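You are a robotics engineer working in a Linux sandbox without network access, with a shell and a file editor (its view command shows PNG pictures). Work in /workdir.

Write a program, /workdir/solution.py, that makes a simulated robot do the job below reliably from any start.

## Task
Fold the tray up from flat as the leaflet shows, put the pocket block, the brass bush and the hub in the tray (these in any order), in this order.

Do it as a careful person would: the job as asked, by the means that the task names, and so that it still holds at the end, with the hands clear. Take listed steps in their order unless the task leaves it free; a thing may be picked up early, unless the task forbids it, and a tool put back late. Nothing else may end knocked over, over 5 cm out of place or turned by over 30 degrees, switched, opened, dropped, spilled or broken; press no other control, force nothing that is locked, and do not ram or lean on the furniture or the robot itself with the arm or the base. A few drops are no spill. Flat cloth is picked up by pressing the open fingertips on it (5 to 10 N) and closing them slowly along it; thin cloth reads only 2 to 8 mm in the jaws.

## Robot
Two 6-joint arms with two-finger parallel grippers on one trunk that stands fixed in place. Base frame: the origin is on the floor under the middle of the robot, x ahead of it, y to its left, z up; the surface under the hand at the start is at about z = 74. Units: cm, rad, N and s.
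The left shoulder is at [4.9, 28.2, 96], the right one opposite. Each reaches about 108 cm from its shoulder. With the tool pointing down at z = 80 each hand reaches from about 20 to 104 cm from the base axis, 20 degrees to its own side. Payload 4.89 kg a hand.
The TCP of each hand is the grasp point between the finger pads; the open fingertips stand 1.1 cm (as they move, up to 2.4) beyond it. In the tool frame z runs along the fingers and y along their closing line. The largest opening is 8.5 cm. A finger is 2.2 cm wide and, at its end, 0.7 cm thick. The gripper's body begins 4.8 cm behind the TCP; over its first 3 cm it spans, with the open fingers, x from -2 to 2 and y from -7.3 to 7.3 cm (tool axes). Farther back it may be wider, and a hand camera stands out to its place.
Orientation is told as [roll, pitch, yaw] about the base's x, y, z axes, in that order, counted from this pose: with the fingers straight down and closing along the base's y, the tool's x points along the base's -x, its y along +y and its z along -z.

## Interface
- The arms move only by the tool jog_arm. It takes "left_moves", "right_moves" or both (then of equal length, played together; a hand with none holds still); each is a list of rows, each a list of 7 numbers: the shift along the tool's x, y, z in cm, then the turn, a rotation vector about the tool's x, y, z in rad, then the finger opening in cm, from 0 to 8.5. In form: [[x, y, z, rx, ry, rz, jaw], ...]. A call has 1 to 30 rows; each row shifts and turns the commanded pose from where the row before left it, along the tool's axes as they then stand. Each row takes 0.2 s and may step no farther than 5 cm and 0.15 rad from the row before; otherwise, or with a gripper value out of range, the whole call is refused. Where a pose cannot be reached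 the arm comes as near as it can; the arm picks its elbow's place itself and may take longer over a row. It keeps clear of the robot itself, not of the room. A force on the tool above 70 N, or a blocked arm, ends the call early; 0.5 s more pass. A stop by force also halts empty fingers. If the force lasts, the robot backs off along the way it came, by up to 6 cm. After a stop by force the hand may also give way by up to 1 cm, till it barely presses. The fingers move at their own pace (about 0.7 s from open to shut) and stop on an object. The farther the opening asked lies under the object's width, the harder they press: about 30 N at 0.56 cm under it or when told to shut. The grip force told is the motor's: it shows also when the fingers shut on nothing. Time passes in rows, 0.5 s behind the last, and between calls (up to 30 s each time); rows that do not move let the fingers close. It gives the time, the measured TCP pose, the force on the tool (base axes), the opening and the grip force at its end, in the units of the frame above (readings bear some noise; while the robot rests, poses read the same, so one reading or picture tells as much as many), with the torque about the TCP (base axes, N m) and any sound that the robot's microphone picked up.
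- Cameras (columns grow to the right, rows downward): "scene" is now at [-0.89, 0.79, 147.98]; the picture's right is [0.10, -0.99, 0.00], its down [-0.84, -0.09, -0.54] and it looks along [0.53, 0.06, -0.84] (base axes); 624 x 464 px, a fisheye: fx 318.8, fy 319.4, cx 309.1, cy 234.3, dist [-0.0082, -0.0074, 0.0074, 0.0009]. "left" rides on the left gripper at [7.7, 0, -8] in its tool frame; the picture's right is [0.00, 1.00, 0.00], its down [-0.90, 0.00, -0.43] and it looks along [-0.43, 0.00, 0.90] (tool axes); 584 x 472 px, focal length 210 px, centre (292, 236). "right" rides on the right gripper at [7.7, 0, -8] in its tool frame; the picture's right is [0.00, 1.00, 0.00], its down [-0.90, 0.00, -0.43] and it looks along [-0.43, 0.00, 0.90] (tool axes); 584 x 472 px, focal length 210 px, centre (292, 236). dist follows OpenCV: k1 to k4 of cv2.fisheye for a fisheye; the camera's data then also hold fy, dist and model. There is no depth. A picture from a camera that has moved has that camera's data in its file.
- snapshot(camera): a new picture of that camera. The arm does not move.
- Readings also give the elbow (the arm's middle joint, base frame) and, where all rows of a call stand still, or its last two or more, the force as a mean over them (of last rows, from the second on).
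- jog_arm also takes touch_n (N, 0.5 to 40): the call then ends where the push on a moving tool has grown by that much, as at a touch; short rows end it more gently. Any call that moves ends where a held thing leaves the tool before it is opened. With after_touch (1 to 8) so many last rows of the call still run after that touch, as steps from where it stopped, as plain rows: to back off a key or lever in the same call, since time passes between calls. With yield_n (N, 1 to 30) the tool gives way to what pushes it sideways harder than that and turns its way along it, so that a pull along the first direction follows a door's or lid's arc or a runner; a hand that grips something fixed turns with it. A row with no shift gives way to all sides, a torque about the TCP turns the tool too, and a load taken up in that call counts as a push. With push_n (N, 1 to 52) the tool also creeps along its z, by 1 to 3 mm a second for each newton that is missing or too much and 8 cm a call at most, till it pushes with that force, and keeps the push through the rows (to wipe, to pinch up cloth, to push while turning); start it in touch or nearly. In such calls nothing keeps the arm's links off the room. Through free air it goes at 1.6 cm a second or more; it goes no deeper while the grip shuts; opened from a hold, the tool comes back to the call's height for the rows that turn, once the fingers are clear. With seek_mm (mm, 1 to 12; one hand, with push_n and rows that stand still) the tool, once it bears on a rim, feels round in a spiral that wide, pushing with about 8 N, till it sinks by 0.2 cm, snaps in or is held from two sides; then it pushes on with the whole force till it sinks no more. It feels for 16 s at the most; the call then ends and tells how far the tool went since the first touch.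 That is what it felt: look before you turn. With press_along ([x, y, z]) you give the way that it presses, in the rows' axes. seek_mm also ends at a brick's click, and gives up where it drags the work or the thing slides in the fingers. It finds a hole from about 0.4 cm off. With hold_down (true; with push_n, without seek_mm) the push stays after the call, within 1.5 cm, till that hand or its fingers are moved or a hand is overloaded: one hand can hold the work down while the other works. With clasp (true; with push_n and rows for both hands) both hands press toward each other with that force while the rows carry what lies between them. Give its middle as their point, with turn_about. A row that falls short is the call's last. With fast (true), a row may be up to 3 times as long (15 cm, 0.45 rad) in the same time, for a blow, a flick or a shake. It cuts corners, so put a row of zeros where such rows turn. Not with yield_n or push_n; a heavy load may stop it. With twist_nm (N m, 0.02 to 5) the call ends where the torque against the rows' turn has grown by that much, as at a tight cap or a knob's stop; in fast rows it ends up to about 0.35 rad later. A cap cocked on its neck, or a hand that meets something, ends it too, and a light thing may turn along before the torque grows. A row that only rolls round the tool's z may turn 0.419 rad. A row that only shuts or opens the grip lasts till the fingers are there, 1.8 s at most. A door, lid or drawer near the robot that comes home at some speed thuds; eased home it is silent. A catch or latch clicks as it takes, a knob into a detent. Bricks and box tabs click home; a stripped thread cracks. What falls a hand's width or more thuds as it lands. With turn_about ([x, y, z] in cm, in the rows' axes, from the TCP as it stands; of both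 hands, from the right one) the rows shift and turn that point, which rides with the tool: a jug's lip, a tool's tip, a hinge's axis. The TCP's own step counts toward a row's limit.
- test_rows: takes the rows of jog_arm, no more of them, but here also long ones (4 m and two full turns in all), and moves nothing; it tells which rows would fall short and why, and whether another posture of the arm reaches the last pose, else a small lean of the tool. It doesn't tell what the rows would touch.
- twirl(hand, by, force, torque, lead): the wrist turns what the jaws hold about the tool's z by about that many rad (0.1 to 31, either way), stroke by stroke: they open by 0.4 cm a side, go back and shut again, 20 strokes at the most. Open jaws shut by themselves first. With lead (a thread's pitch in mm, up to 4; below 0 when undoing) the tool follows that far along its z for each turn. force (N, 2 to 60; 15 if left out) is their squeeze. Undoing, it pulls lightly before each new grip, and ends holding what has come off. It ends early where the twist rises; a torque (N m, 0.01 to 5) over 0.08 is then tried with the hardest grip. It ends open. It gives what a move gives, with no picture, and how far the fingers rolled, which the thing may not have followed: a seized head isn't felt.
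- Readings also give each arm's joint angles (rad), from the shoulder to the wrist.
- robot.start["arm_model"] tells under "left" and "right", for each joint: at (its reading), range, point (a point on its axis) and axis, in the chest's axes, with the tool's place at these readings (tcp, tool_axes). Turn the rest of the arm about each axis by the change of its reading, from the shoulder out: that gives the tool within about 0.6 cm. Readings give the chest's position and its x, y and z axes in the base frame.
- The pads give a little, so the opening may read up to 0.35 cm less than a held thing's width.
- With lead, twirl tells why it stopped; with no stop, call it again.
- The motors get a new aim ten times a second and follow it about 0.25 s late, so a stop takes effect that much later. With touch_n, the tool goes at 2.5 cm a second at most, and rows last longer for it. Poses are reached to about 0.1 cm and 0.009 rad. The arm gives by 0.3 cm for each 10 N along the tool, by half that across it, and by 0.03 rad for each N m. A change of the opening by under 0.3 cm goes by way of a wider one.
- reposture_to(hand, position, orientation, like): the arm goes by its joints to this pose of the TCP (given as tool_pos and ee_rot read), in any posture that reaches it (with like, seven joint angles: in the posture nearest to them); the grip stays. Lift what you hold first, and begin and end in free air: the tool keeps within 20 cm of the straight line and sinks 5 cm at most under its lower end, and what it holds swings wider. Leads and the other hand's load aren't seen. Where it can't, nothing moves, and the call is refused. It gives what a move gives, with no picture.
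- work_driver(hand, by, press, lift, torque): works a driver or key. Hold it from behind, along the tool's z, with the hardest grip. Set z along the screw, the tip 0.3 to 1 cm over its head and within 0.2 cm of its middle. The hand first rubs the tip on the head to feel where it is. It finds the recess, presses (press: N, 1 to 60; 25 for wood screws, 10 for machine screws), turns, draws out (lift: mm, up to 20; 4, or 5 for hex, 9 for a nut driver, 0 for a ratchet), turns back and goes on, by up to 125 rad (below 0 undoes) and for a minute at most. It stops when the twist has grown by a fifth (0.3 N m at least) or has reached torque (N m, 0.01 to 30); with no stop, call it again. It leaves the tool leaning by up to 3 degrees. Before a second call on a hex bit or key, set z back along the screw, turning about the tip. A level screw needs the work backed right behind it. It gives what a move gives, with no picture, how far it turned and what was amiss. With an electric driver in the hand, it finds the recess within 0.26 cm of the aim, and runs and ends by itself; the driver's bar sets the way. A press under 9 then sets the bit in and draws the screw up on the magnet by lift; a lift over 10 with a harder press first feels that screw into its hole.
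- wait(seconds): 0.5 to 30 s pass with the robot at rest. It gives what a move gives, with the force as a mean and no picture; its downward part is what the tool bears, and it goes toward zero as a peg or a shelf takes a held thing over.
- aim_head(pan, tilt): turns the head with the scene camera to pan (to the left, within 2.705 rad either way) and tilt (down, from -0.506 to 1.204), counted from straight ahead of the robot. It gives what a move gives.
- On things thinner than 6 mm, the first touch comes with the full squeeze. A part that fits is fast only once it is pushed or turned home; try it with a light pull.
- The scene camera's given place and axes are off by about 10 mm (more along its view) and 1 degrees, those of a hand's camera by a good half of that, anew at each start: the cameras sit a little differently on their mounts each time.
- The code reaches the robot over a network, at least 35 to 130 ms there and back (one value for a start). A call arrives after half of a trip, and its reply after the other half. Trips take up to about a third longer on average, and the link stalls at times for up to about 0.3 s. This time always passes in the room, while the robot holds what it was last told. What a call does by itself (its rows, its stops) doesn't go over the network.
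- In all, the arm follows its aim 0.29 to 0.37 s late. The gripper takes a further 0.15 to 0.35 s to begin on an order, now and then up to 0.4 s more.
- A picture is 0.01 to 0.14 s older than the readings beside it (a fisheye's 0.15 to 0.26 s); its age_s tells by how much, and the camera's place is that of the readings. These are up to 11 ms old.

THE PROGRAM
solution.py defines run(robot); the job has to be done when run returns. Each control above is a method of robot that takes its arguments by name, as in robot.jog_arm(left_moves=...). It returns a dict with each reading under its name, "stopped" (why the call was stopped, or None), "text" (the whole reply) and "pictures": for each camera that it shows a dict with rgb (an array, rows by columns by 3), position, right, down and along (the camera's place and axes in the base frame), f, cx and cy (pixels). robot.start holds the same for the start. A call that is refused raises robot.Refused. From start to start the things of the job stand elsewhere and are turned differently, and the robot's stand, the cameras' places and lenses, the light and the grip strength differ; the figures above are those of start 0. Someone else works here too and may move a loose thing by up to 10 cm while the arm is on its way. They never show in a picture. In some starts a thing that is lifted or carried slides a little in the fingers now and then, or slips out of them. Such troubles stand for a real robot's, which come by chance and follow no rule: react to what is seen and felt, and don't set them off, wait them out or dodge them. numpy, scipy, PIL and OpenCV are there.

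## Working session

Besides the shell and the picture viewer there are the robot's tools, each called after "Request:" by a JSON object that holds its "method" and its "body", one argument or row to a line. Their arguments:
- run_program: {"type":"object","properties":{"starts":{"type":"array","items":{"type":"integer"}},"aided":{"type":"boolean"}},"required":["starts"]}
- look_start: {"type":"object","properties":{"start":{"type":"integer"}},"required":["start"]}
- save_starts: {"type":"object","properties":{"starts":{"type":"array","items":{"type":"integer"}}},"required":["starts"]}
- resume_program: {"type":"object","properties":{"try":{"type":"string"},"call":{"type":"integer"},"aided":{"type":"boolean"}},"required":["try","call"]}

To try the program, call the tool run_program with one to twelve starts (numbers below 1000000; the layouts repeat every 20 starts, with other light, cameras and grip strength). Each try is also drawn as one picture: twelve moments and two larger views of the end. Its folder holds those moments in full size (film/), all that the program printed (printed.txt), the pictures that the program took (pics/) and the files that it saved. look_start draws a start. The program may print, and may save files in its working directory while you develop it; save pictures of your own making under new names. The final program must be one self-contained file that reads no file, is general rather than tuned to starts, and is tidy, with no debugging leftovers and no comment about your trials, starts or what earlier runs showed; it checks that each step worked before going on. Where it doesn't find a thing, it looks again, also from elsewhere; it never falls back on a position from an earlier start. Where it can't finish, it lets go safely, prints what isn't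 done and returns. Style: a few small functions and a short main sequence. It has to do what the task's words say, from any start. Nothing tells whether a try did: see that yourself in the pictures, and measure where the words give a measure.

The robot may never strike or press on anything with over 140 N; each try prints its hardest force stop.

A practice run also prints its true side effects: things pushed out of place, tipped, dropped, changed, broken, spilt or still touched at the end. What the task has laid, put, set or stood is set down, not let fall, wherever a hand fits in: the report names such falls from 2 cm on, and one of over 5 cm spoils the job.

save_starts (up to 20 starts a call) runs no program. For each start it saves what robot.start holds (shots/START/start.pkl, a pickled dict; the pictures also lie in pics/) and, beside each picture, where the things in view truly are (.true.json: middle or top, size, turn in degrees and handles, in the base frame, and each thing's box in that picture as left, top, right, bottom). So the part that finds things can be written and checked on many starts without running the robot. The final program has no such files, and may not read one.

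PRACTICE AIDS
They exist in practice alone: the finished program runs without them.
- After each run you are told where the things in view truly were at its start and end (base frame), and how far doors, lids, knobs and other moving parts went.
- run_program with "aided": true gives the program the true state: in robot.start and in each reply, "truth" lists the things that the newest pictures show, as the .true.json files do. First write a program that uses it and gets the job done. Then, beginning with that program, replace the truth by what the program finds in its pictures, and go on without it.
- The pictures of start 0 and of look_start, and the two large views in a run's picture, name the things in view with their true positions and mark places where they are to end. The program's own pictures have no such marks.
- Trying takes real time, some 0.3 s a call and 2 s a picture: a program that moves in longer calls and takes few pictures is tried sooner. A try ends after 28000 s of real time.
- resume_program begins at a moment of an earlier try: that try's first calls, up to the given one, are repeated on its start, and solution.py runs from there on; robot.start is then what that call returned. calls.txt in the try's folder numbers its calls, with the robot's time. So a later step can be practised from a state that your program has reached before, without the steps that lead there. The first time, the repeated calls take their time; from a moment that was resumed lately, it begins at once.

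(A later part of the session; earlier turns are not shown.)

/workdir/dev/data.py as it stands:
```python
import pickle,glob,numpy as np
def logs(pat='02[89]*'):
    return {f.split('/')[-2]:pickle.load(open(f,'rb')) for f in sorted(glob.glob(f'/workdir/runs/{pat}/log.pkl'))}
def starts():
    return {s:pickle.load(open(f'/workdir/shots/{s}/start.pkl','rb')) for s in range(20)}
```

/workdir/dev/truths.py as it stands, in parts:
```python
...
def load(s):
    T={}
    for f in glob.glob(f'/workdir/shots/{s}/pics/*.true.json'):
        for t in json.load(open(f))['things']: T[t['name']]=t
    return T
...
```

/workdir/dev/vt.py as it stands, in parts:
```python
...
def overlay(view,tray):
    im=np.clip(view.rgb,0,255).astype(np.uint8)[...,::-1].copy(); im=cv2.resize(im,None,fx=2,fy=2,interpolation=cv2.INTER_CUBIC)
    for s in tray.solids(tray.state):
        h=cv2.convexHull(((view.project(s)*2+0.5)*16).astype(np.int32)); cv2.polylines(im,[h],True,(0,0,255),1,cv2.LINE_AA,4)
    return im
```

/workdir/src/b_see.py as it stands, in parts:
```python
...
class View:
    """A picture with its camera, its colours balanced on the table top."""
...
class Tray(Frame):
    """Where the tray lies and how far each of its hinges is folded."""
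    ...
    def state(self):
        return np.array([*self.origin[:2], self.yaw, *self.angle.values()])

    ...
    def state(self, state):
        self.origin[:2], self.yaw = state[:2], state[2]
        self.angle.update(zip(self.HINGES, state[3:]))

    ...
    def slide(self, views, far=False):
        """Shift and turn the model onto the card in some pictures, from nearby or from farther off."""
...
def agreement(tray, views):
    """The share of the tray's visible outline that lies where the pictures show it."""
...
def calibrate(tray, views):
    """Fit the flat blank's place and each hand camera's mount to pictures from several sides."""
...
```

Request:
{"method": "run_program", "body": {
  "starts": [27,29,30,31,34,36,37,38],
  "aided": true
}}

```text
start 27: the program ran to its end; ended at 104 s after 73 calls; force stops 0; side effects: none; picture: runs/043_start27/film.png
truly, at the start (base frame, cm): tray middle [42.3, 0.5, 74.1], turned -112.0 degrees; pocket block middle [49.9, 28.8, 75.1], turned -177.0 degrees; tray inside top [42.7, 0.4, 74.3], turned -112.0 degrees; brass bush middle [47.1, -43.9, 75.6], turned 144.0 degrees; hub middle [59.5, -35.1, 75.3], turned 20.0 degrees; tray left inner wall middle [49.6, 18.2, 74.1], turned to 0.0 degrees (shut 90.0, open 0.0); tray left wall top middle [48.5, 15.6, 74.1], turned to 0.0 degrees (shut 90.0, open 0.0); tray left back ear middle [55.3, 9.5, 74.1], turned to 0.0 degrees (shut 90.0, open 0.0); tray left outer wall middle [47.4, 12.9, 74.1], turned to 0.0 degrees (shut 90.0, open 0.0); tray left front ear middle [39.4, 16.0, 74.1], turned to 0.0 degrees (shut 90.0, open 0.0); tray leaflet middle [68.3, -5.1, 87.3], turned -100.0 degrees; tray back wall middle [50.4, -2.8, 74.1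], turned to 0.0 degrees (shut 90.0, open 0.0); tray front wall middle [34.3, 3.8, 74.1], turned to 0.0 degrees (shut 90.0, open 0.0); tray right back ear middle [45.3, -14.9, 74.1], turned to 0.0 degrees (shut 90.0, open 0.0); tray right inner wall middle [35.1, -17.2, 74.1], turned to 0.0 degrees (shut 90.0, open 0.0); tray right outer wall middle [37.3, -11.9, 74.1], turned to 0.0 degrees (shut 90.0, open 0.0)
truly, at the end (base frame, cm): tray middle [42.4, 0.5, 74.1], turned -112.0 degrees; pocket block middle [49.9, 28.8, 75.1], turned -177.0 degrees; tray inside top [42.7, 0.4, 74.3], turned -112.0 degrees; brass bush middle [47.1, -43.9, 75.6], turned 144.0 degrees; hub middle [59.5, -35.1, 75.3], turned 20.0 degrees; tray left inner wall middle [49.6, 18.2, 74.2], turned to -0.0 degrees (shut 90.0, open 0.0); tray left wall top middle [48.5, 15.6, 74.2], turned to -0.0 degrees (shut 90.0, open 0.0); tray right back ear middle [45.3, -14.9, 74.2], turned to 0.0 degrees (shut 90.0, open 0.0); tray left front ear middle [39.4, 16.0, 74.2], turned to 0.0 degrees (shut 90.0, open 0.0); tray right inner wall middle [35.1, -17.2, 74.2], turned to -0.0 degrees (shut 90.0, open 0.0); tray left outer wall middle [47.4, 12.9, 74.2], turned to 0.0 degrees (shut 90.0, open 0.0); tray right wall top middle [36.2, -14.6, 74.2], turned to -0.0 degrees (shut 90.0, open 0.0); tray right outer wall middle [37.3, -11.9, 74.2], turned to 0.0 degrees (shut 90.0, open 0.0); tray left back ear middle [55.3, 9.5, 74.2], turned to 0.0 degrees (shut 90.0, open 0.0); duct tape middle [79.0, 48.0, 76.4], turned -90.0 degrees; tray leaflet middle [68.3, -5.1, 87.3], turned -100.0 degrees
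truly, parts that move: tray left inner wall turns from 90 (shut) to 0 (open) degrees: 0 at the start, 0 to 0 on the way, -0 at the end; tray left wall top turns from 90 (shut) to 0 (open) degrees: 0 at the start, 0 to 0 on the way, -0 at the end; tray left back ear turns from 90 (shut) to 0 (open) degrees: 0 at the start, 0 to 0 on the way, 0 at the end; tray left outer wall turns from 90 (shut) to 0 (open) degrees: 0 at the start, 0 to 0 on the way, 0 at the end; tray left front ear turns from 90 (shut) to 0 (open) degrees: 0 at the start, 0 to 0 on the way, 0 at the end; tray back wall turns from 90 (shut) to 0 (open) degrees: 0 at the start, 0 to 0 on the way, 0 at the end; tray front wall turns from 90 (shut) to 0 (open) degrees: 0 at the start, 0 to 0 on the way, 0 at the end; tray right back ear turns from 90 (shut) to 0 (open) degrees: 0 at the start, 0 to 0 on the way, 0 at the end
find the blank: not done yet
find the blank: not done yet
find the blank: not done yet
find the blank: not done yet
Not done: find the blank; fold up the front wall; fold up the back wall; turn in the left ears; turn in the right ears; roll over and lock the left end; roll over and lock the right end; put the pocket block in the tray; put the hub in the tray; put the brass bush in the tray

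start 29: the program ran to its end; ended at 657 s after 316 calls; force stops 0; side effects: none; picture: runs/043_start29/film.png
truly, at the start (base frame, cm): tray middle [59.4, -4.3, 74.1], turned -116.0 degrees; pocket block middle [47.1, 22.7, 75.1], turned 91.0 degrees; tray inside top [59.8, -4.4, 74.3], turned -116.0 degrees; brass bush middle [60.0, -43.4, 75.6], turned -60.0 degrees; hub middle [53.3, -33.5, 75.3], turned 101.0 degrees; tray left front ear middle [57.5, 11.4, 74.1], turned to 0.0 degrees (shut 90.0, open 0.0); tray front wall middle [51.6, -0.4, 74.1], turned to 0.0 degrees (shut 90.0, open 0.0); tray left outer wall middle [65.3, 7.8, 74.1], turned to 0.0 degrees (shut 90.0, open 0.0); tray left wall top middle [66.6, 10.4, 74.1], turned to 0.0 degrees (shut 90.0, open 0.0); tray left inner wall middle [67.9, 12.9, 74.1], turned to 0.0 degrees (shut 90.0, open 0.0); tray left back ear middle [72.9, 3.8, 74.1], turned to 0.0 degrees (shut 90.0, open 0.0); tray back wall middle [67.3, -8.1, 74.1], turned to 0.0 degrees (shut 90.0, open 0.0); tray right back ear middle [61.3, -19.9, 74.1], turned to 0.0 degrees (shut 90.0, open 0.0); tray right front ear middle [45.9, -12.3, 74.1], turned to 0.0 degrees (shut 90.0, open 0.0); tray right inner wall middle [51.0, -21.4, 74.1], turned to 0.0 degrees (shut 90.0, open 0.0); tray right outer wall middle [53.5, -16.3, 74.1], turned to 0.0 degrees (shut 90.0, open 0.0)
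truly, at the end (base frame, cm): tray middle [59.2, -4.5, 74.1], turned -117.0 degrees; pocket block middle [61.2, -0.5, 75.4], turned 153.0 degrees; tray inside top [59.6, -4.7, 74.3], turned -117.0 degrees; brass bush middle [59.7, -9.9, 75.9], turned -61.0 degrees; hub middle [55.4, -7.6, 75.6], turned 114.0 degrees; tray right wall top middle [54.4, -13.8, 79.2], turned to 91.6 degrees (shut 90.0, open 0.0); tray right back ear middle [57.6, -15.4, 76.6], turned to 89.5 degrees (shut 90.0, open 0.0); tray right outer wall middle [54.3, -14.1, 76.7], turned to 89.4 degrees (shut 90.0, open 0.0); tray right inner wall middle [54.6, -13.5, 76.7], turned to 87.6 degrees (shut 90.0, open 0.0); tray left wall top middle [64.0, 4.9, 79.2], turned to 90.9 degrees (shut 90.0, open 0.0); tray right front ear middle [51.3, -12.2, 76.6], turned to 89.5 degrees (shut 90.0, open 0.0); tray left outer wall middle [64.2, 5.2, 76.7], turned to 89.4 degrees (shut 90.0, open 0.0); tray left inner wall middle [63.8, 4.6, 76.7], turned to 88.3 degrees (shut 90.0, open 0.0); tray left back ear middle [67.1, 3.3, 76.6], turned to 89.5 degrees (shut 90.0, open 0.0); tray front wall middle [53.7, -1.7, 76.7], turned to 89.4 degrees (shut 90.0, open 0.0); tray back wall middle [64.8, -7.3, 76.7], turned to 88.6 degrees (shut 90.0, open 0.0)
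truly, parts that move: tray left front ear turns from 90 (shut) to 0 (open) degrees: 0 at the start, -1.1 to 150.9 on the way, 89.5 at the end; tray front wall turns from 90 (shut) to 0 (open) degrees: 0 at the start, 0 to 134.7 on the way, 89.4 at the end; tray left outer wall turns from 90 (shut) to 0 (open) degrees: 0 at the start, -0.1 to 90.5 on the way, 89.4 at the end; tray left wall top turns from 90 (shut) to 0 (open) degrees: 0 at the start, 0 to 98.5 on the way, 90.9 at the end; tray left inner wall turns from 90 (shut) to 0 (open) degrees: 0 at the start, 0 to 109.1 on the way, 88.3 at the end; tray left back ear turns from 90 (shut) to 0 (open) degrees: 0 at the start, -0.4 to 153.8 on the way, 89.5 at the end; tray back wall turns from 90 (shut) to 0 (open) degrees: 0 at the start, 0 to 134.3 on the way, 88.6 at the end; tray right back ear turns from 90 (shut) to 0 (open) degrees: 0 at the start, -0.4 to 149.8 on the way, 89.5 at the end
put the hub in the tray: stopped in row 3 (right hand): the held thing left the tool; the commanded pose is now the measured one
The tray is folded and filled.

start 30: the program ran to its end; ended at 670 s after 301 calls; force stops 0; side effects: none; picture: runs/043_start30/film.png
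truly, at the start (base frame, cm): tray middle [69.3, 9.2, 74.1], turned 121.0 degrees; pocket block middle [78.5, 32.4, 75.1], turned -145.0 degrees; tray inside top [68.9, 9.0, 74.3], turned 121.0 degrees; brass bush middle [64.3, -40.7, 75.6], turned 171.0 degrees; hub middle [54.8, -16.4, 75.3], turned 42.0 degrees; tray right front ear middle [69.9, 24.9, 74.1], turned to 0.0 degrees (shut 90.0, open 0.0); tray right inner wall middle [59.5, 25.6, 74.1], turned to 0.0 degrees (shut 90.0, open 0.0); tray right wall top middle [60.9, 23.2, 74.1], turned to 0.0 degrees (shut 90.0, open 0.0); tray right outer wall middle [62.4, 20.7, 74.1], turned to 0.0 degrees (shut 90.0, open 0.0); tray front wall middle [76.8, 13.7, 74.1], turned to 0.0 degrees (shut 90.0, open 0.0); tray right back ear middle [55.1, 16.1, 74.1], turned to 0.0 degrees (shut 90.0, open 0.0); tray left back ear middle [68.7, -6.5, 74.1], turned to 0.0 degrees (shut 90.0, open 0.0); tray back wall middle [61.8, 4.7, 74.1], turned to 0.0 degrees (shut 90.0, open 0.0); duct tape middle [94.0, 53.0, 76.4], turned -90.0 degrees; tray left inner wall middle [79.1, -7.2, 74.1], turned to 0.0 degrees (shut 90.0, open 0.0); tray left wall top middle [77.6, -4.8, 74.1], turned to 0.0 degrees (shut 90.0, open 0.0)
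truly, at the end (base frame, cm): tray middle [69.6, 9.4, 74.1], turned 121.0 degrees; pocket block middle [67.4, 12.7, 75.4], turned -149.0 degrees; tray inside top [69.3, 9.2, 74.3], turned 121.0 degrees; brass bush middle [74.4, 7.4, 75.9], turned 170.0 degrees; hub middle [69.9, 4.7, 75.6], turned 43.0 degrees; tray right wall top middle [64.2, 18.4, 79.3], turned to 87.9 degrees (shut 90.0, open 0.0); tray right outer wall middle [64.0, 18.7, 76.7], turned to 89.4 degrees (shut 90.0, open 0.0); tray right inner wall middle [64.4, 18.0, 76.8], turned to 91.3 degrees (shut 90.0, open 0.0); tray right back ear middle [61.1, 16.5, 76.7], turned to 89.5 degrees (shut 90.0, open 0.0); tray left back ear middle [72.0, -1.5, 76.7], turned to 89.5 degrees (shut 90.0, open 0.0); tray left wall top middle [75.1, 0.3, 79.2], turned to 89.6 degrees (shut 90.0, open 0.0); tray back wall middle [64.2, 6.1, 76.7], turned to 86.3 degrees (shut 90.0, open 0.0); tray left outer wall middle [75.2, 0.1, 76.7], turned to 89.4 degrees (shut 90.0, open 0.0); tray left inner wall middle [74.9, 0.7, 76.7], turned to 89.6 degrees (shut 90.0, open 0.0)
truly, parts that move: tray right front ear turns from 90 (shut) to 0 (open) degrees: 0 at the start, -2.7 to 149.1 on the way, 89.5 at the end; tray right inner wall turns from 90 (shut) to 0 (open) degrees: 0 at the start, 0 to 106.6 on the way, 91.3 at the end; tray right wall top turns from 90 (shut) to 0 (open) degrees: 0 at the start, 0 to 98.7 on the way, 87.9 at the end; tray right outer wall turns from 90 (shut) to 0 (open) degrees: 0 at the start, 0 to 90.1 on the way, 89.4 at the end; tray front wall turns from 90 (shut) to 0 (open) degrees: 0 at the start, 0 to 135.7 on the way, 85.8 at the end; tray right back ear turns from 90 (shut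) to 0 (open) degrees: 0 at the start, 0 to 154 on the way, 89.5 at the end; tray left back ear turns from 90 (shut) to 0 (open) degrees: 0 at the start, 0 to 150.3 on the way, 89.5 at the end; tray back wall turns from 90 (shut) to 0 (open) degrees: 0 at the start, 0 to 133 on the way, 86.3 at the end
The tray is folded and filled.

start 31: the program ran to its end; ended at 620 s after 296 calls; force stops 0; side effects: none; picture: runs/043_start31/film.png
truly, at the start (base frame, cm): tray middle [48.0, -2.9, 74.1], turned 105.0 degrees; pocket block middle [65.2, 29.4, 75.1], turned 28.0 degrees; tray inside top [47.7, -3.0, 74.3], turned 105.0 degrees; brass bush middle [68.8, -19.7, 75.6], turned -12.0 degrees; hub middle [64.7, -27.8, 75.3], turned -60.0 degrees; tray left inner wall middle [53.0, -21.4, 74.1], turned to 0.0 degrees (shut 90.0, open 0.0); tray left wall top middle [52.2, -18.6, 74.1], turned to 0.0 degrees (shut 90.0, open 0.0); tray left outer wall middle [51.5, -15.9, 74.1], turned to 0.0 degrees (shut 90.0, open 0.0); tray left front ear middle [59.7, -13.4, 74.1], turned to 0.0 degrees (shut 90.0, open 0.0); tray left back ear middle [43.2, -17.9, 74.1], turned to 0.0 degrees (shut 90.0, open 0.0); tray right front ear middle [52.9, 12.1, 74.1], turned to 0.0 degrees (shut 90.0, open 0.0); tray leaflet middle [84.2, -12.3, 87.3], turned -88.0 degrees; tray front wall middle [56.5, -0.7, 74.1], turned to 0.0 degrees (shut 90.0, open 0.0); tray back wall middle [39.6, -5.2, 74.1], turned to 0.0 degrees (shut 90.0, open 0.0); tray right wall top middle [43.8, 12.8, 74.1], turned to 0.0 degrees (shut 90.0, open 0.0); tray right outer wall middle [44.6, 10.0, 74.1], turned to 0.0 degrees (shut 90.0, open 0.0)
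truly, at the end (base frame, cm): tray middle [48.1, -3.0, 74.1], turned 105.0 degrees; pocket block middle [47.2, 1.2, 75.4], turned 15.0 degrees; tray inside top [47.7, -3.1, 74.3], turned 105.0 degrees; brass bush middle [52.0, -6.5, 75.9], turned -12.0 degrees; hub middle [47.1, -7.8, 75.6], turned -60.0 degrees; tray right wall top middle [45.3, 7.1, 79.3], turned to 88.9 degrees (shut 90.0, open 0.0); tray left wall top middle [50.9, -13.2, 79.2], turned to 92.3 degrees (shut 90.0, open 0.0); tray left back ear middle [47.4, -14.1, 76.7], turned to 89.5 degrees (shut 90.0, open 0.0); tray right outer wall middle [45.3, 7.5, 76.7], turned to 89.4 degrees (shut 90.0, open 0.0); tray left outer wall middle [51.0, -13.5, 76.7], turned to 89.4 degrees (shut 90.0, open 0.0); tray right inner wall middle [45.4, 6.8, 76.7], turned to 90.3 degrees (shut 90.0, open 0.0); tray left inner wall middle [50.8, -12.8, 76.7], turned to 86.9 degrees (shut 90.0, open 0.0); tray right back ear middle [41.9, 6.2, 76.7], turned to 89.5 degrees (shut 90.0, open 0.0); tray front wall middle [54.1, -1.4, 76.7], turned to 88.5 degrees (shut 90.0, open 0.0); tray back wall middle [42.1, -4.7, 76.7], turned to 87.3 degrees (shut 90.0, open 0.0)
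truly, parts that move: tray left inner wall turns from 90 (shut) to 0 (open) degrees: 0 at the start, 0 to 109.5 on the way, 86.9 at the end; tray left wall top turns from 90 (shut) to 0 (open) degrees: 0 at the start, 0 to 99.5 on the way, 92.3 at the end; tray left outer wall turns from 90 (shut) to 0 (open) degrees: 0 at the start, -0.2 to 90.5 on the way, 89.4 at the end; tray left front ear turns from 90 (shut) to 0 (open) degrees: 0 at the start, -0.3 to 149 on the way, 89.5 at the end; tray left back ear turns from 90 (shut) to 0 (open) degrees: 0 at the start, -2.3 to 150.8 on the way, 89.5 at the end; tray right front ear turns from 90 (shut) to 0 (open) degrees: 0 at the start, -0.3 to 149.7 on the way, 89.5 at the end; tray front wall turns from 90 (shut) to 0 (open) degrees: 0 at the start, 0 to 134.2 on the way, 88.5 at the end; tray back wall turns from 90 (shut) to 0 (open) degrees: 0 at the start, 0 to 135.4 on the way, 87.3 at the end
The tray is folded and filled.

start 34: the program ran to its end; ended at 700 s after 328 calls; force stops 0; side effects: none; picture: runs/043_start34/film.png
truly, at the start (base frame, cm): tray middle [57.1, 0.2, 74.1], turned 44.0 degrees; pocket block middle [60.4, 33.7, 75.1], turned 7.0 degrees; tray inside top [56.8, 0.5, 74.3], turned 44.0 degrees; brass bush middle [58.6, -32.9, 75.6], turned -86.0 degrees; hub middle [60.7, -22.6, 75.3], turned -22.0 degrees; tray right back ear middle [60.7, 15.5, 74.1], turned to 0.0 degrees (shut 90.0, open 0.0); tray right wall top middle [68.9, 11.5, 74.1], turned to 0.0 degrees (shut 90.0, open 0.0); tray right inner wall middle [70.9, 13.4, 74.1], turned to 0.0 degrees (shut 90.0, open 0.0); tray right outer wall middle [66.8, 9.5, 74.1], turned to 0.0 degrees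 (shut 90.0, open 0.0); tray back wall middle [51.1, 6.5, 74.1], turned to 0.0 degrees (shut 90.0, open 0.0); tray left front ear middle [53.5, -15.1, 74.1], turned to 0.0 degrees (shut 90.0, open 0.0); tray right front ear middle [72.6, 3.1, 74.1], turned to 0.0 degrees (shut 90.0, open 0.0); tray left wall top middle [45.3, -11.0, 74.1], turned to 0.0 degrees (shut 90.0, open 0.0); tray left inner wall middle [43.3, -13.0, 74.1], turned to 0.0 degrees (shut 90.0, open 0.0); tray front wall middle [63.1, -6.1, 74.1], turned to 0.0 degrees (shut 90.0, open 0.0); tray left outer wall middle [47.4, -9.0, 74.1], turned to 0.0 degrees (shut 90.0, open 0.0)
truly, at the end (base frame, cm): tray middle [56.8, 0.1, 74.1], turned 43.0 degrees; pocket block middle [60.2, 2.9, 75.4], turned -47.0 degrees; tray inside top [56.5, 0.3, 74.3], turned 43.0 degrees; brass bush middle [55.9, -5.3, 75.9], turned -86.0 degrees; hub middle [52.3, -1.4, 75.6], turned -22.0 degrees; tray left wall top middle [49.1, -7.1, 79.2], turned to 91.6 degrees (shut 90.0, open 0.0); tray left outer wall middle [48.9, -7.3, 76.7], turned to 89.4 degrees (shut 90.0, open 0.0); tray left inner wall middle [49.4, -6.9, 76.7], turned to 87.6 degrees (shut 90.0, open 0.0); tray right wall top middle [64.5, 7.2, 79.2], turned to 90.6 degrees (shut 90.0, open 0.0); tray left back ear middle [46.8, -4.6, 76.6], turned to 89.5 degrees (shut 90.0, open 0.0); tray back wall middle [52.6, 4.5, 76.7], turned to 90.2 degrees (shut 90.0, open 0.0); tray right outer wall middle [64.7, 7.5, 76.7], turned to 89.4 degrees (shut 90.0, open 0.0); tray right inner wall middle [64.2, 7.0, 76.7], turned to 88.6 degrees (shut 90.0, open 0.0); tray front wall middle [61.0, -4.5, 76.7], turned to 89.3 degrees (shut 90.0, open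 0.0)
truly, parts that move: tray right back ear turns from 90 (shut) to 0 (open) degrees: 0 at the start, -0.1 to 151.8 on the way, 89.5 at the end; tray right wall top turns from 90 (shut) to 0 (open) degrees: 0 at the start, -0.5 to 96 on the way, 90.6 at the end; tray right inner wall turns from 90 (shut) to 0 (open) degrees: 0 at the start, 0 to 109.1 on the way, 88.6 at the end; tray right outer wall turns from 90 (shut) to 0 (open) degrees: 0 at the start, -0.1 to 90.5 on the way, 89.4 at the end; tray back wall turns from 90 (shut) to 0 (open) degrees: 0 at the start, 0 to 134 on the way, 90.2 at the end; tray left front ear turns from 90 (shut) to 0 (open) degrees: 0 at the start, -0.9 to 150.7 on the way, 89.5 at the end; tray right front ear turns from 90 (shut) to 0 (open) degrees: 0 at the start, -0.9 to 149.8 on the way, 89.5 at the end; tray left wall top turns from 90 (shut) to 0 (open) degrees: 0 at the start, 0 to 99.1 on the way, 91.6 at the end
roll over and lock the right end: not done yet
The tray is folded and filled.

start 36: the program ran to its end; ended at 691 s after 317 calls; force stops 0; side effects: none; picture: runs/043_start36/film.png
truly, at the start (base frame, cm): tray middle [62.9, -1.8, 74.1], turned -92.0 degrees; pocket block middle [62.9, 33.8, 75.1], turned -114.0 degrees; tray inside top [63.3, -1.9, 74.3], turned -92.0 degrees; brass bush middle [67.7, -25.5, 75.6], turned 92.0 degrees; hub middle [53.2, -32.5, 75.3], turned -36.0 degrees; tray right inner wall middle [62.1, -20.9, 74.1], turned to 0.0 degrees (shut 90.0, open 0.0); tray right wall top middle [62.2, -18.1, 74.1], turned to 0.0 degrees (shut 90.0, open 0.0); tray right front ear middle [53.8, -14.7, 74.1], turned to 0.0 degrees (shut 90.0, open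 0.0); tray right outer wall middle [62.3, -15.2, 74.1], turned to 0.0 degrees (shut 90.0, open 0.0); tray left front ear middle [54.9, 11.7, 74.1], turned to 0.0 degrees (shut 90.0, open 0.0); tray left inner wall middle [63.7, 17.3, 74.1], turned to 0.0 degrees (shut 90.0, open 0.0); tray left wall top middle [63.6, 14.4, 74.1], turned to 0.0 degrees (shut 90.0, open 0.0); tray left outer wall middle [63.4, 11.5, 74.1], turned to 0.0 degrees (shut 90.0, open 0.0); tray right back ear middle [70.9, -15.4, 74.1], turned to 0.0 degrees (shut 90.0, open 0.0); tray front wall middle [54.2, -1.5, 74.1], turned to 0.0 degrees (shut 90.0, open 0.0); tray left back ear middle [72.0, 11.0, 74.1], turned to 0.0 degrees (shut 90.0, open 0.0)
truly, at the end (base frame, cm): tray middle [62.7, -1.6, 74.1], turned -93.0 degrees; pocket block middle [63.1, 2.7, 75.4], turned 177.0 degrees; tray inside top [63.1, -1.6, 74.3], turned -93.0 degrees; brass bush middle [65.6, -5.8, 75.9], turned 89.0 degrees; hub middle [60.3, -5.6, 75.6], turned -36.0 degrees; tray right wall top middle [62.1, -12.1, 79.2], turned to 90.0 degrees (shut 90.0, open 0.0); tray right front ear middle [58.5, -11.9, 76.7], turned to 89.5 degrees (shut 90.0, open 0.0); tray left wall top middle [63.2, 9.0, 79.3], turned to 88.7 degrees (shut 90.0, open 0.0); tray left front ear middle [59.7, 9.1, 76.7], turned to 89.5 degrees (shut 90.0, open 0.0); tray right outer wall middle [62.1, -12.4, 76.7], turned to 89.4 degrees (shut 90.0, open 0.0); tray left outer wall middle [63.2, 9.3, 76.7], turned to 89.4 degrees (shut 90.0, open 0.0); tray right inner wall middle [62.1, -11.7, 76.7], turned to 89.2 degrees (shut 90.0, open 0.0); tray left inner wall middle [63.2, 8.6, 76.8], turned to 90.5 degrees (shut 90.0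, open 0.0); tray right back ear middle [65.7, -12.2, 76.7], turned to 89.5 degrees (shut 90.0, open 0.0); tray left back ear middle [66.8, 8.8, 76.7], turned to 89.5 degrees (shut 90.0, open 0.0); tray front wall middle [56.4, -1.2, 76.7], turned to 87.2 degrees (shut 90.0, open 0.0)
truly, parts that move: tray right inner wall turns from 90 (shut) to 0 (open) degrees: 0 at the start, 0 to 109.8 on the way, 89.2 at the end; tray right wall top turns from 90 (shut) to 0 (open) degrees: 0 at the start, -0.1 to 98.9 on the way, 90 at the end; tray right front ear turns from 90 (shut) to 0 (open) degrees: 0 at the start, 0 to 150.7 on the way, 89.5 at the end; tray right outer wall turns from 90 (shut) to 0 (open) degrees: 0 at the start, -0.1 to 90.6 on the way, 89.4 at the end; tray left front ear turns from 90 (shut) to 0 (open) degrees: 0 at the start, 0 to 150.3 on the way, 89.5 at the end; tray left inner wall turns from 90 (shut) to 0 (open) degrees: 0 at the start, 0 to 104.3 on the way, 90.5 at the end; tray left wall top turns from 90 (shut) to 0 (open) degrees: 0 at the start, -0.4 to 99.1 on the way, 88.7 at the end; tray left outer wall turns from 90 (shut) to 0 (open) degrees: 0 at the start, -0.1 to 90.5 on the way, 89.4 at the end
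The tray is folded and filled.

start 37: the program ran to its end; ended at 627 s after 296 calls; force stops 0; side effects: none; picture: runs/043_start37/film.png
truly, at the start (base frame, cm): tray middle [64.3, 2.5, 74.1], turned 96.0 degrees; pocket block middle [71.7, 29.8, 75.1], turned 56.0 degrees; tray inside top [64.0, 2.4, 74.3], turned 96.0 degrees; brass bush middle [66.2, -27.2, 75.6], turned -104.0 degrees; hub middle [87.6, -31.7, 75.3], turned 17.0 degrees; tray left inner wall middle [66.4, -16.6, 74.1], turned to 0.0 degrees (shut 90.0, open 0.0); tray left wall top middle [66.1, -13.7, 74.1], turned to 0.0 degrees (shut 90.0, open 0.0); tray left outer wall middle [65.8, -10.9, 74.1], turned to 0.0 degrees (shut 90.0, open 0.0); tray right back ear middle [54.4, 14.7, 74.1], turned to 0.0 degrees (shut 90.0, open 0.0); tray left back ear middle [57.2, -11.6, 74.1], turned to 0.0 degrees (shut 90.0, open 0.0); tray left front ear middle [74.3, -9.8, 74.1], turned to 0.0 degrees (shut 90.0, open 0.0); tray right inner wall middle [62.3, 21.5, 74.1], turned to 0.0 degrees (shut 90.0, open 0.0); tray right wall top middle [62.6, 18.6, 74.1], turned to 0.0 degrees (shut 90.0, open 0.0); tray right outer wall middle [62.9, 15.8, 74.1], turned to 0.0 degrees (shut 90.0, open 0.0); tray back wall middle [55.7, 1.5, 74.1], turned to 0.0 degrees (shut 90.0, open 0.0); tray right front ear middle [71.5, 16.5, 74.1], turned to 0.0 degrees (shut 90.0, open 0.0)
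truly, at the end (base frame, cm): tray middle [64.1, 2.3, 74.1], turned 97.0 degrees; pocket block middle [63.8, 6.8, 75.4], turned 7.0 degrees; tray inside top [63.7, 2.3, 74.3], turned 97.0 degrees; brass bush middle [67.7, -1.5, 75.9], turned -103.0 degrees; hub middle [62.4, -2.0, 75.6], turned 17.0 degrees; tray right wall top middle [62.9, 12.8, 79.2], turned to 92.5 degrees (shut 90.0, open 0.0); tray right back ear middle [59.4, 12.3, 76.6], turned to 89.5 degrees (shut 90.0, open 0.0); tray left back ear middle [61.9, -8.5, 76.6], turned to 89.5 degrees (shut 90.0, open 0.0); tray left wall top middle [65.3, -8.1, 79.2], turned to 92.0 degrees (shut 90.0, open 0.0); tray right outer wall middle [62.8, 13.1, 76.7], turned to 89.4 degrees (shut 90.0, open 0.0); tray right inner wall middle [62.9, 12.4, 76.7], turned to 86.7 degrees (shut 90.0, open 0.0); tray left outer wall middle [65.4, -8.5, 76.7], turned to 89.4 degrees (shut 90.0, open 0.0); tray left inner wall middle [65.3, -7.8, 76.7], turned to 87.2 degrees (shut 90.0, open 0.0); tray left front ear middle [68.9, -7.7, 76.7], turned to 89.5 degrees (shut 90.0, open 0.0); tray back wall middle [57.9, 1.6, 76.7], turned to 88.5 degrees (shut 90.0, open 0.0)
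truly, parts that move: tray left inner wall turns from 90 (shut) to 0 (open) degrees: 0 at the start, 0 to 100.2 on the way, 87.2 at the end; tray left wall top turns from 90 (shut) to 0 (open) degrees: 0 at the start, 0 to 99.4 on the way, 92 at the end; tray left outer wall turns from 90 (shut) to 0 (open) degrees: 0 at the start, -0.1 to 90.6 on the way, 89.4 at the end; tray right back ear turns from 90 (shut) to 0 (open) degrees: 0 at the start, 0 to 151 on the way, 89.5 at the end; tray left back ear turns from 90 (shut) to 0 (open) degrees: 0 at the start, 0 to 151 on the way, 89.5 at the end; tray left front ear turns from 90 (shut) to 0 (open) degrees: 0 at the start, -0.6 to 153.3 on the way, 89.5 at the end; tray right inner wall turns from 90 (shut) to 0 (open) degrees: 0 at the start, 0 to 100.1 on the way, 86.7 at the end; tray right wall top turns from 90 (shut) to 0 (open) degrees: 0 at the start, -0.3 to 98.7 on the way, 92.5 at the end
The tray is folded and filled.

start 38: the program ran to its end; ended at 704 s after 331 calls; force stops 0; side effects: none; picture: runs/043_start38/film.png
truly, at the start (base frame, cm): tray middle [64.5, -14.9, 74.1], turned 78.0 degrees; pocket block middle [64.0, 20.3, 75.1], turned 67.0 degrees; tray inside top [64.1, -14.8, 74.3], turned 78.0 degrees; brass bush middle [47.9, -27.3, 75.6], turned 162.0 degrees; hub middle [59.2, -41.4, 75.3], turned 136.0 degrees; tray right back ear middle [58.8, -0.3, 74.1], turned to 0.0 degrees (shut 90.0, open 0.0); tray right wall top middle [67.8, 1.0, 74.1], turned to 0.0 degrees (shut 90.0, open 0.0); tray right inner wall middle [68.4, 3.8, 74.1], turned to 0.0 degrees (shut 90.0, open 0.0); tray right outer wall middle [67.2, -1.8, 74.1], turned to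 0.0 degrees (shut 90.0, open 0.0); tray back wall middle [56.0, -13.2, 74.1], turned to 0.0 degrees (shut 90.0, open 0.0); tray right front ear middle [75.6, -3.7, 74.1], turned to 0.0 degrees (shut 90.0, open 0.0); tray left back ear middle [53.5, -26.1, 74.1], turned to 0.0 degrees (shut 90.0, open 0.0); tray left inner wall middle [60.7, -33.7, 74.1], turned to 0.0 degrees (shut 90.0, open 0.0); tray left wall top middle [61.3, -30.9, 74.1], turned to 0.0 degrees (shut 90.0, open 0.0); tray left outer wall middle [61.9, -28.1, 74.1], turned to 0.0 degrees (shut 90.0, open 0.0); tray front wall middle [73.1, -16.7, 74.1], turned to 0.0 degrees (shut 90.0, open 0.0)
truly, at the end (base frame, cm): tray middle [64.3, -15.1, 74.1], turned 78.0 degrees; pocket block middle [65.3, -10.8, 75.4], turned -12.0 degrees; tray inside top [63.9, -15.0, 74.3], turned 78.0 degrees; brass bush middle [66.6, -20.0, 75.9], turned 162.0 degrees; hub middle [61.5, -18.7, 75.6], turned 122.0 degrees; tray left wall top middle [62.1, -25.4, 79.2], turned to 92.7 degrees (shut 90.0, open 0.0); tray left back ear middle [58.7, -24.7, 76.6], turned to 89.5 degrees (shut 90.0, open 0.0); tray left outer wall middle [62.0, -25.7, 76.7], turned to 89.4 degrees (shut 90.0, open 0.0); tray right back ear middle [63.0, -4.1, 76.6], turned to 89.5 degrees (shut 90.0, open 0.0); tray left inner wall middle [62.2, -25.0, 76.7], turned to 86.4 degrees (shut 90.0, open 0.0); tray right wall top middle [66.5, -4.8, 79.2], turned to 89.1 degrees (shut 90.0, open 0.0); tray left front ear middle [65.6, -26.1, 76.7], turned to 89.5 degrees (shut 90.0, open 0.0); tray right outer wall middle [66.5, -4.5, 76.7], turned to 89.4 degrees (shut 90.0, open 0.0); tray right inner wall middle [66.4, -5.2, 76.7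], turned to 90.0 degrees (shut 90.0, open 0.0); tray right front ear middle [70.0, -5.6, 76.7], turned to 89.5 degrees (shut 90.0, open 0.0); tray back wall middle [58.2, -13.8, 76.7], turned to 88.6 degrees (shut 90.0, open 0.0)
truly, parts that move: tray right back ear turns from 90 (shut) to 0 (open) degrees: 0 at the start, -1 to 148.6 on the way, 89.5 at the end; tray right wall top turns from 90 (shut) to 0 (open) degrees: 0 at the start, 0 to 98.6 on the way, 89.1 at the end; tray right inner wall turns from 90 (shut) to 0 (open) degrees: 0 at the start, 0 to 99.2 on the way, 90 at the end; tray right outer wall turns from 90 (shut) to 0 (open) degrees: 0 at the start, -0.2 to 90.5 on the way, 89.4 at the end; tray back wall turns from 90 (shut) to 0 (open) degrees: 0 at the start, 0 to 134.7 on the way, 88.6 at the end; tray right front ear turns from 90 (shut) to 0 (open) degrees: 0 at the start, 0 to 149.7 on the way, 89.5 at the end; tray left back ear turns from 90 (shut) to 0 (open) degrees: 0 at the start, -1 to 152.7 on the way, 89.5 at the end; tray left inner wall turns from 90 (shut) to 0 (open) degrees: 0 at the start, 0 to 107.5 on the way, 86.4 at the end
The tray is folded and filled.
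```

```bash
cd /workdir; cut -c1-200 runs/043_start27/trace.txt | head -24; tail -2 runs/043_start27/trace.txt; ls runs/043_start27/pics | head -30; cat dev/show.py
```

```text
  2 PART brass bush True fits 0.84 48.5 -44.4 err 1.37 -0.51 yaw -5 z 75.6 tilt 0
  3 4s survey/withdraw |L c 3.00 12.00 15.00 t 3.09 11.80 14.89 F -0 -0 -0 w 0.03/34 |R c 3.00 -12.00 15.00 t 3.03 -12.36 15.04 F -0 -1 -0 w 0.02/33  
  6 6s survey |R c -0.00 -22.00 15.00 t -0.28 -21.69 14.90 F -0 0 -0 w 0.02/33  
  7 8s survey |L c 0.00 3.00 4.00 t -0.14 3.21 4.07 F 0 0 0 w 0.03/33  
  8 10s survey/lower |L c -0.15 3.21 1.57 t -0.20 3.18 1.52 F 0 0 1 w 0.03/33  
  9 12s survey/lower |L c -0.15 3.21 -2.43 t -0.11 3.23 0.30 F -1 0 1 w 0.03/31 STOP stopped in row 10 (left hand): the force on the tool changed by as much as was asked; the commanded pose now l 
 10 14s survey/withdraw/rise |L c -0.11 3.23 12.00 t 0.10 3.33 12.09 F -1 -1 -1 w 0.03/33  
 11 16s survey/withdraw |L c 3.00 12.00 15.00 t 2.99 12.11 15.21 F 0 1 0 w 0.03/33  
 12 19s survey |L c -0.00 12.00 15.00 t 0.15 11.95 14.75 F 1 -0 -0 w 0.03/34 |R c 0.00 -12.00 15.00 t -0.05 -11.89 15.04 F 1 0 0 w 0.02/33  
 15 23s survey |L c 3.00 12.00 15.00 t 2.91 11.93 14.99 F -0 -0 1 w 0.03/33 |R c 3.00 -12.00 15.00 t 3.01 -12.10 14.94 F -0 -0 -0 w 0.02/33  
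 18 26s survey |L c -6.50 36.25 22.00 t -6.51 36.12 22.04 F -0 -1 0 w 8.53/0 |R c 20.89 -30.33 21.99 t 20.74 -30.22 22.02 F 0 -1 -0 w 8.47/0  
 21 30s survey/withdraw |L c 3.00 12.00 15.00 t 2.86 12.09 15.07 F -1 1 0 w 0.00/30 |R c 3.00 -12.00 15.00 t 3.15 -12.09 15.18 F -1 -0 0 w 0.00/33  
 24 32s survey |R c -0.00 -22.00 15.00 t 0.10 -22.25 14.89 F -0 -0 0 w 0.00/33  
 25 34s survey |L c 0.00 3.00 4.00 t 0.05 2.94 3.56 F 0 0 -0 w 0.00/30  
 26 36s survey/lower |L c 0.06 2.95 1.06 t 0.17 2.98 1.30 F 0 0 -0 w 0.00/30  
 27 38s survey/lower |L c 0.06 2.95 -2.94 t 0.16 2.98 0.31 F -0 0 1 w 0.00/31 STOP stopped in row 8 (left hand): the force on the tool changed by as much as was asked; the commanded pose now li 
 28 40s survey/withdraw/rise |L c 0.16 2.98 12.00 t 0.06 3.07 11.83 F -0 -1 0 w 0.00/30  
 29 42s survey/withdraw |L c 3.00 12.00 15.00 t 2.97 12.09 15.14 F 0 1 -0 w 0.00/30  
 30 45s survey |L c -0.00 12.00 15.00 t -0.01 11.95 14.87 F 0 1 -1 w 0.00/30 |R c 0.00 -12.00 15.00 t -0.16 -11.98 15.05 F -1 -1 -0 w 0.00/33  
 33 48s survey |L c 3.00 12.00 15.00 t 2.90 11.97 14.89 F 1 1 1 w 0.00/30 |R c 3.00 -12.00 15.00 t 3.27 -12.04 15.05 F 0 0 1 w 0.00/33  
 36 52s survey |L c -6.49 36.25 22.00 t -6.20 36.27 22.19 F 0 -0 0 w 8.52/0 |R c 20.87 -30.34 22.00 t 20.95 -30.27 21.96 F -0 -0 -1 w 8.53/0  
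 38 PART brass bush True fits 0.85 48.4 -44.4 err 1.28 -0.49 yaw -5 z 75.6 tilt 0
 39 56s survey/withdraw |L c 3.00 12.00 15.00 t 2.83 12.17 15.07 F -0 1 -1 w 0.02/33 |R c 3.00 -12.00 15.00 t 2.62 -11.99 14.91 F 0 -0 0 w 0.00/29  
 42 58s survey |R c 0.00 -22.00 15.00 t 0.08 -22.02 14.87 F -0 0 0 w 0.00/29  
 73 104s  |L c -6.55 36.24 22.00 t -6.53 36.26 21.97 F 1 -1 0 w 8.53/0 |R c 20.89 -30.33 22.00 t 20.89 -30.45 22.02 F 1 -1 1 w 8.51/0  
table 74.0 {}
000_left.json
000_left.png
000_right.json
000_right.png
000_scene.json
000_scene.png
002_scene.json
002_scene.png
004_left.json
004_left.png
005_right.json
005_right.png
016_left.json
016_left.png
017_right.json
017_right.png
019_left.json
019_left.png
020_right.json
020_right.png
024_scene.json
024_scene.png
026_left.json
026_left.png
027_right.json
027_right.png
037_left.json
037_left.png
038_right.json
038_right.png
# show.py run:n[:part] ...  -> mine/m.png : picture and the part's colour mask
exec(open('/workdir/dev/vt.py').read())
import pickle,glob
cache={}
def entry(run,n):
    if run not in cache: cache[run]=pickle.load(open(glob.glob(f'/workdir/runs/{run}/log.pkl')[0],'rb'))
    return min(cache[run],key=lambda e:abs(e['n']-n))
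if __name__=='__main__':
    ims=[]; cols=int(sys.argv[1]); sc=float(sys.argv[2])
    for a in sys.argv[3:]:
        run,n,*p=a.split(':'); e=entry(run,int(n)); v=View(e['pic'],e['table'],e['mount'])
        im=np.clip(v.rgb,0,255).astype(np.uint8)[...,::-1].copy()
        if p and p[0]=='t':
            t=Tray([0,0,e['table']],0); t.state=e['state']; im=cv2.resize(overlay(v,t),v.shape[::-1],interpolation=cv2.INTER_AREA)
        elif p:
            part=[q for q in loose_parts() if p[0] in q.name][0]; m=part.colour(v).astype(np.uint8)
            cv2.drawContours(im,cv2.findContours(m,cv2.RETR_LIST,cv2.CHAIN_APPROX_NONE)[0],-1,(0,0,255),1)
        im=cv2.resize(im,(int(584*sc),int(472*sc)),interpolation=cv2.INTER_AREA if sc<1 else cv2.INTER_CUBIC); cv2.putText(im,f"{run[3:]}:{e['n']}",(4,18),0,0.6,(0,255,255),2); ims.append(im)
    while len(ims)%cols: ims.append(ims[0]*0)
    cv2.imwrite('/workdir/mine/m.png',np.vstack([np.hstack(ims[i:i+cols]) for i in range(0,len(ims),cols)]))
```

View /workdir/runs/043_start27/film.png

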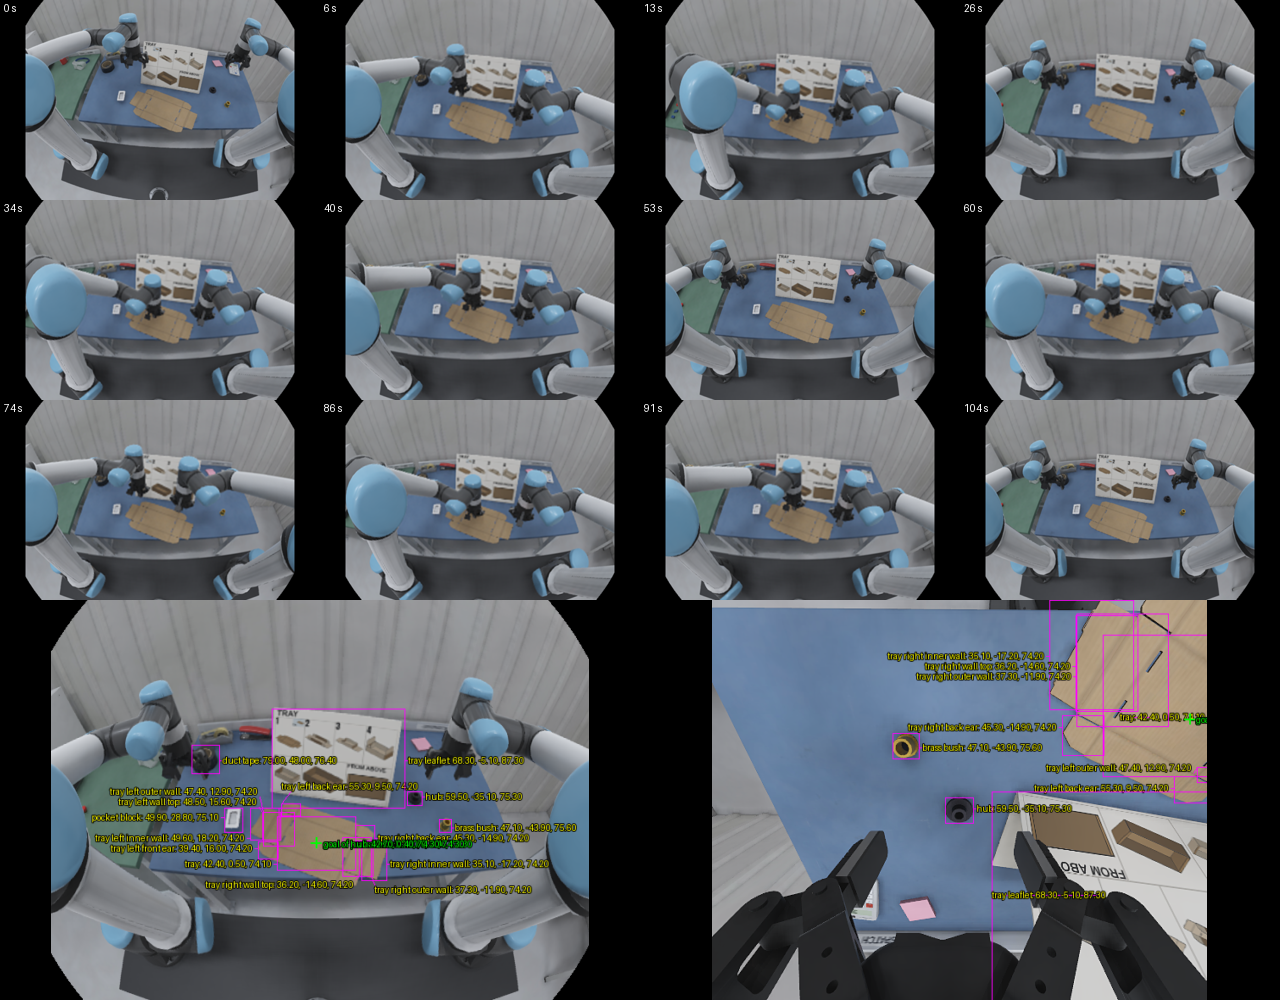

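```bash
cd /workdir && cat dev/vt.py && cat > dev/c1.py <<'E'
exec(open('/workdir/dev/vt.py').read())
import pickle,glob
run=sys.argv[1]
L=pickle.load(open(glob.glob(f'/workdir/runs/{run}/log.pkl')[0],'rb'))
S=[e for e in L if e['tag'].endswith('survey') and e['cam']!='scene'][2:6]
t=Tray([0,0,S[0]['table']],0); t.state=S[0]['state']
views=[(e['cam'],View(e['pic'],e['table'])) for e in S]
print(t.state[:3],[e['truth'].get('tray',{}).get('centre') for e in S])
t.slide([v for _,v in views[-2:]]); print(t.state[:3])
m=calibrate(t,views); print(t.state[:3],m,[agreement(t,[v]) for _,v in views])
ims=[cv2.resize(overlay(v,t),(584,472),interpolation=cv2.INTER_AREA) for _,v in views]
cv2.imwrite('mine/m.png',np.vstack([np.hstack(ims[:2]),np.hstack(ims[2:])]))
E
python dev/c1.py 043_start27
```

```text
import sys,time; sys.path.insert(0,'/workdir/dev')
from data import *
np.set_printoptions(suppress=True,precision=2,linewidth=200)
exec(open('/workdir/src/a_base.py').read()+open('/workdir/src/b_see.py').read()+open('/workdir/src/b_parts.py').read())
SHORT={'front wall':('wall',-1),'back wall':('wall',1),'left front ear':('ear',-1,1),'left back ear':('ear',1,1),'right front ear':('ear',-1,-1),'right back ear':('ear',1,-1),'left outer wall':('outer',1),'left wall top':('top',1),'left inner wall':('inner',1),'right outer wall':('outer',-1),'right wall top':('top',-1),'right inner wall':('inner',-1)}
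def true_state(T):
    t=T['tray']; tr=Tray([*t['centre'][:2],74],(t['yaw']+180)%180-90)
    for k in tr.angle: tr.angle[k]=np.nan
    pts=[]
    for k,v in SHORT.items():
        v=v if t['yaw']<0 else (v[0],*[-x for x in v[1:]])
        if 'tray '+k in T:
            tr.angle[v]=T['tray '+k]['now']
            if v[0] in('outer','top','inner'): pts.append(tr.local(T['tray '+k]['centre'])[:2])
    if len(pts)>3 and min(p[1] for p in pts)<0<max(p[1] for p in pts):
        P=np.array(pts+[[0,0]]); k,x0=np.polyfit(P[:,1],P[:,0],1); tr.yaw-=np.degrees(k); tr.origin+=tr.axes[:,0]*x0
    return tr
def overlay(view,tray):
    im=np.clip(view.rgb,0,255).astype(np.uint8)[...,::-1].copy(); im=cv2.resize(im,None,fx=2,fy=2,interpolation=cv2.INTER_CUBIC)
    for s in tray.solids(tray.state):
        h=cv2.convexHull(((view.project(s)*2+0.5)*16).astype(np.int32)); cv2.polylines(im,[h],True,(0,0,255),1,cv2.LINE_AA,4)
    return im
[ 41.82   0.23 -22.91] [[42.3, 0.5, 74.1], [42.3, 0.5, 74.1], [42.3, 0.5, 74.1], [42.3, 0.5, 74.1]]
[ 41.82  -0.02 -22.91]
[ 42.22   0.49 -22.36] {'left': array([-0.58, -0.33,  0.11, -0.07, -0.23,  0.15]), 'right': array([ 0.54,  0.27, -0.13, -0.24,  0.34,  0.05])} [np.float64(0.0), np.float64(0.8787878787878788), np.float64(0.9658536585365853), np.float64(1.0)]
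```

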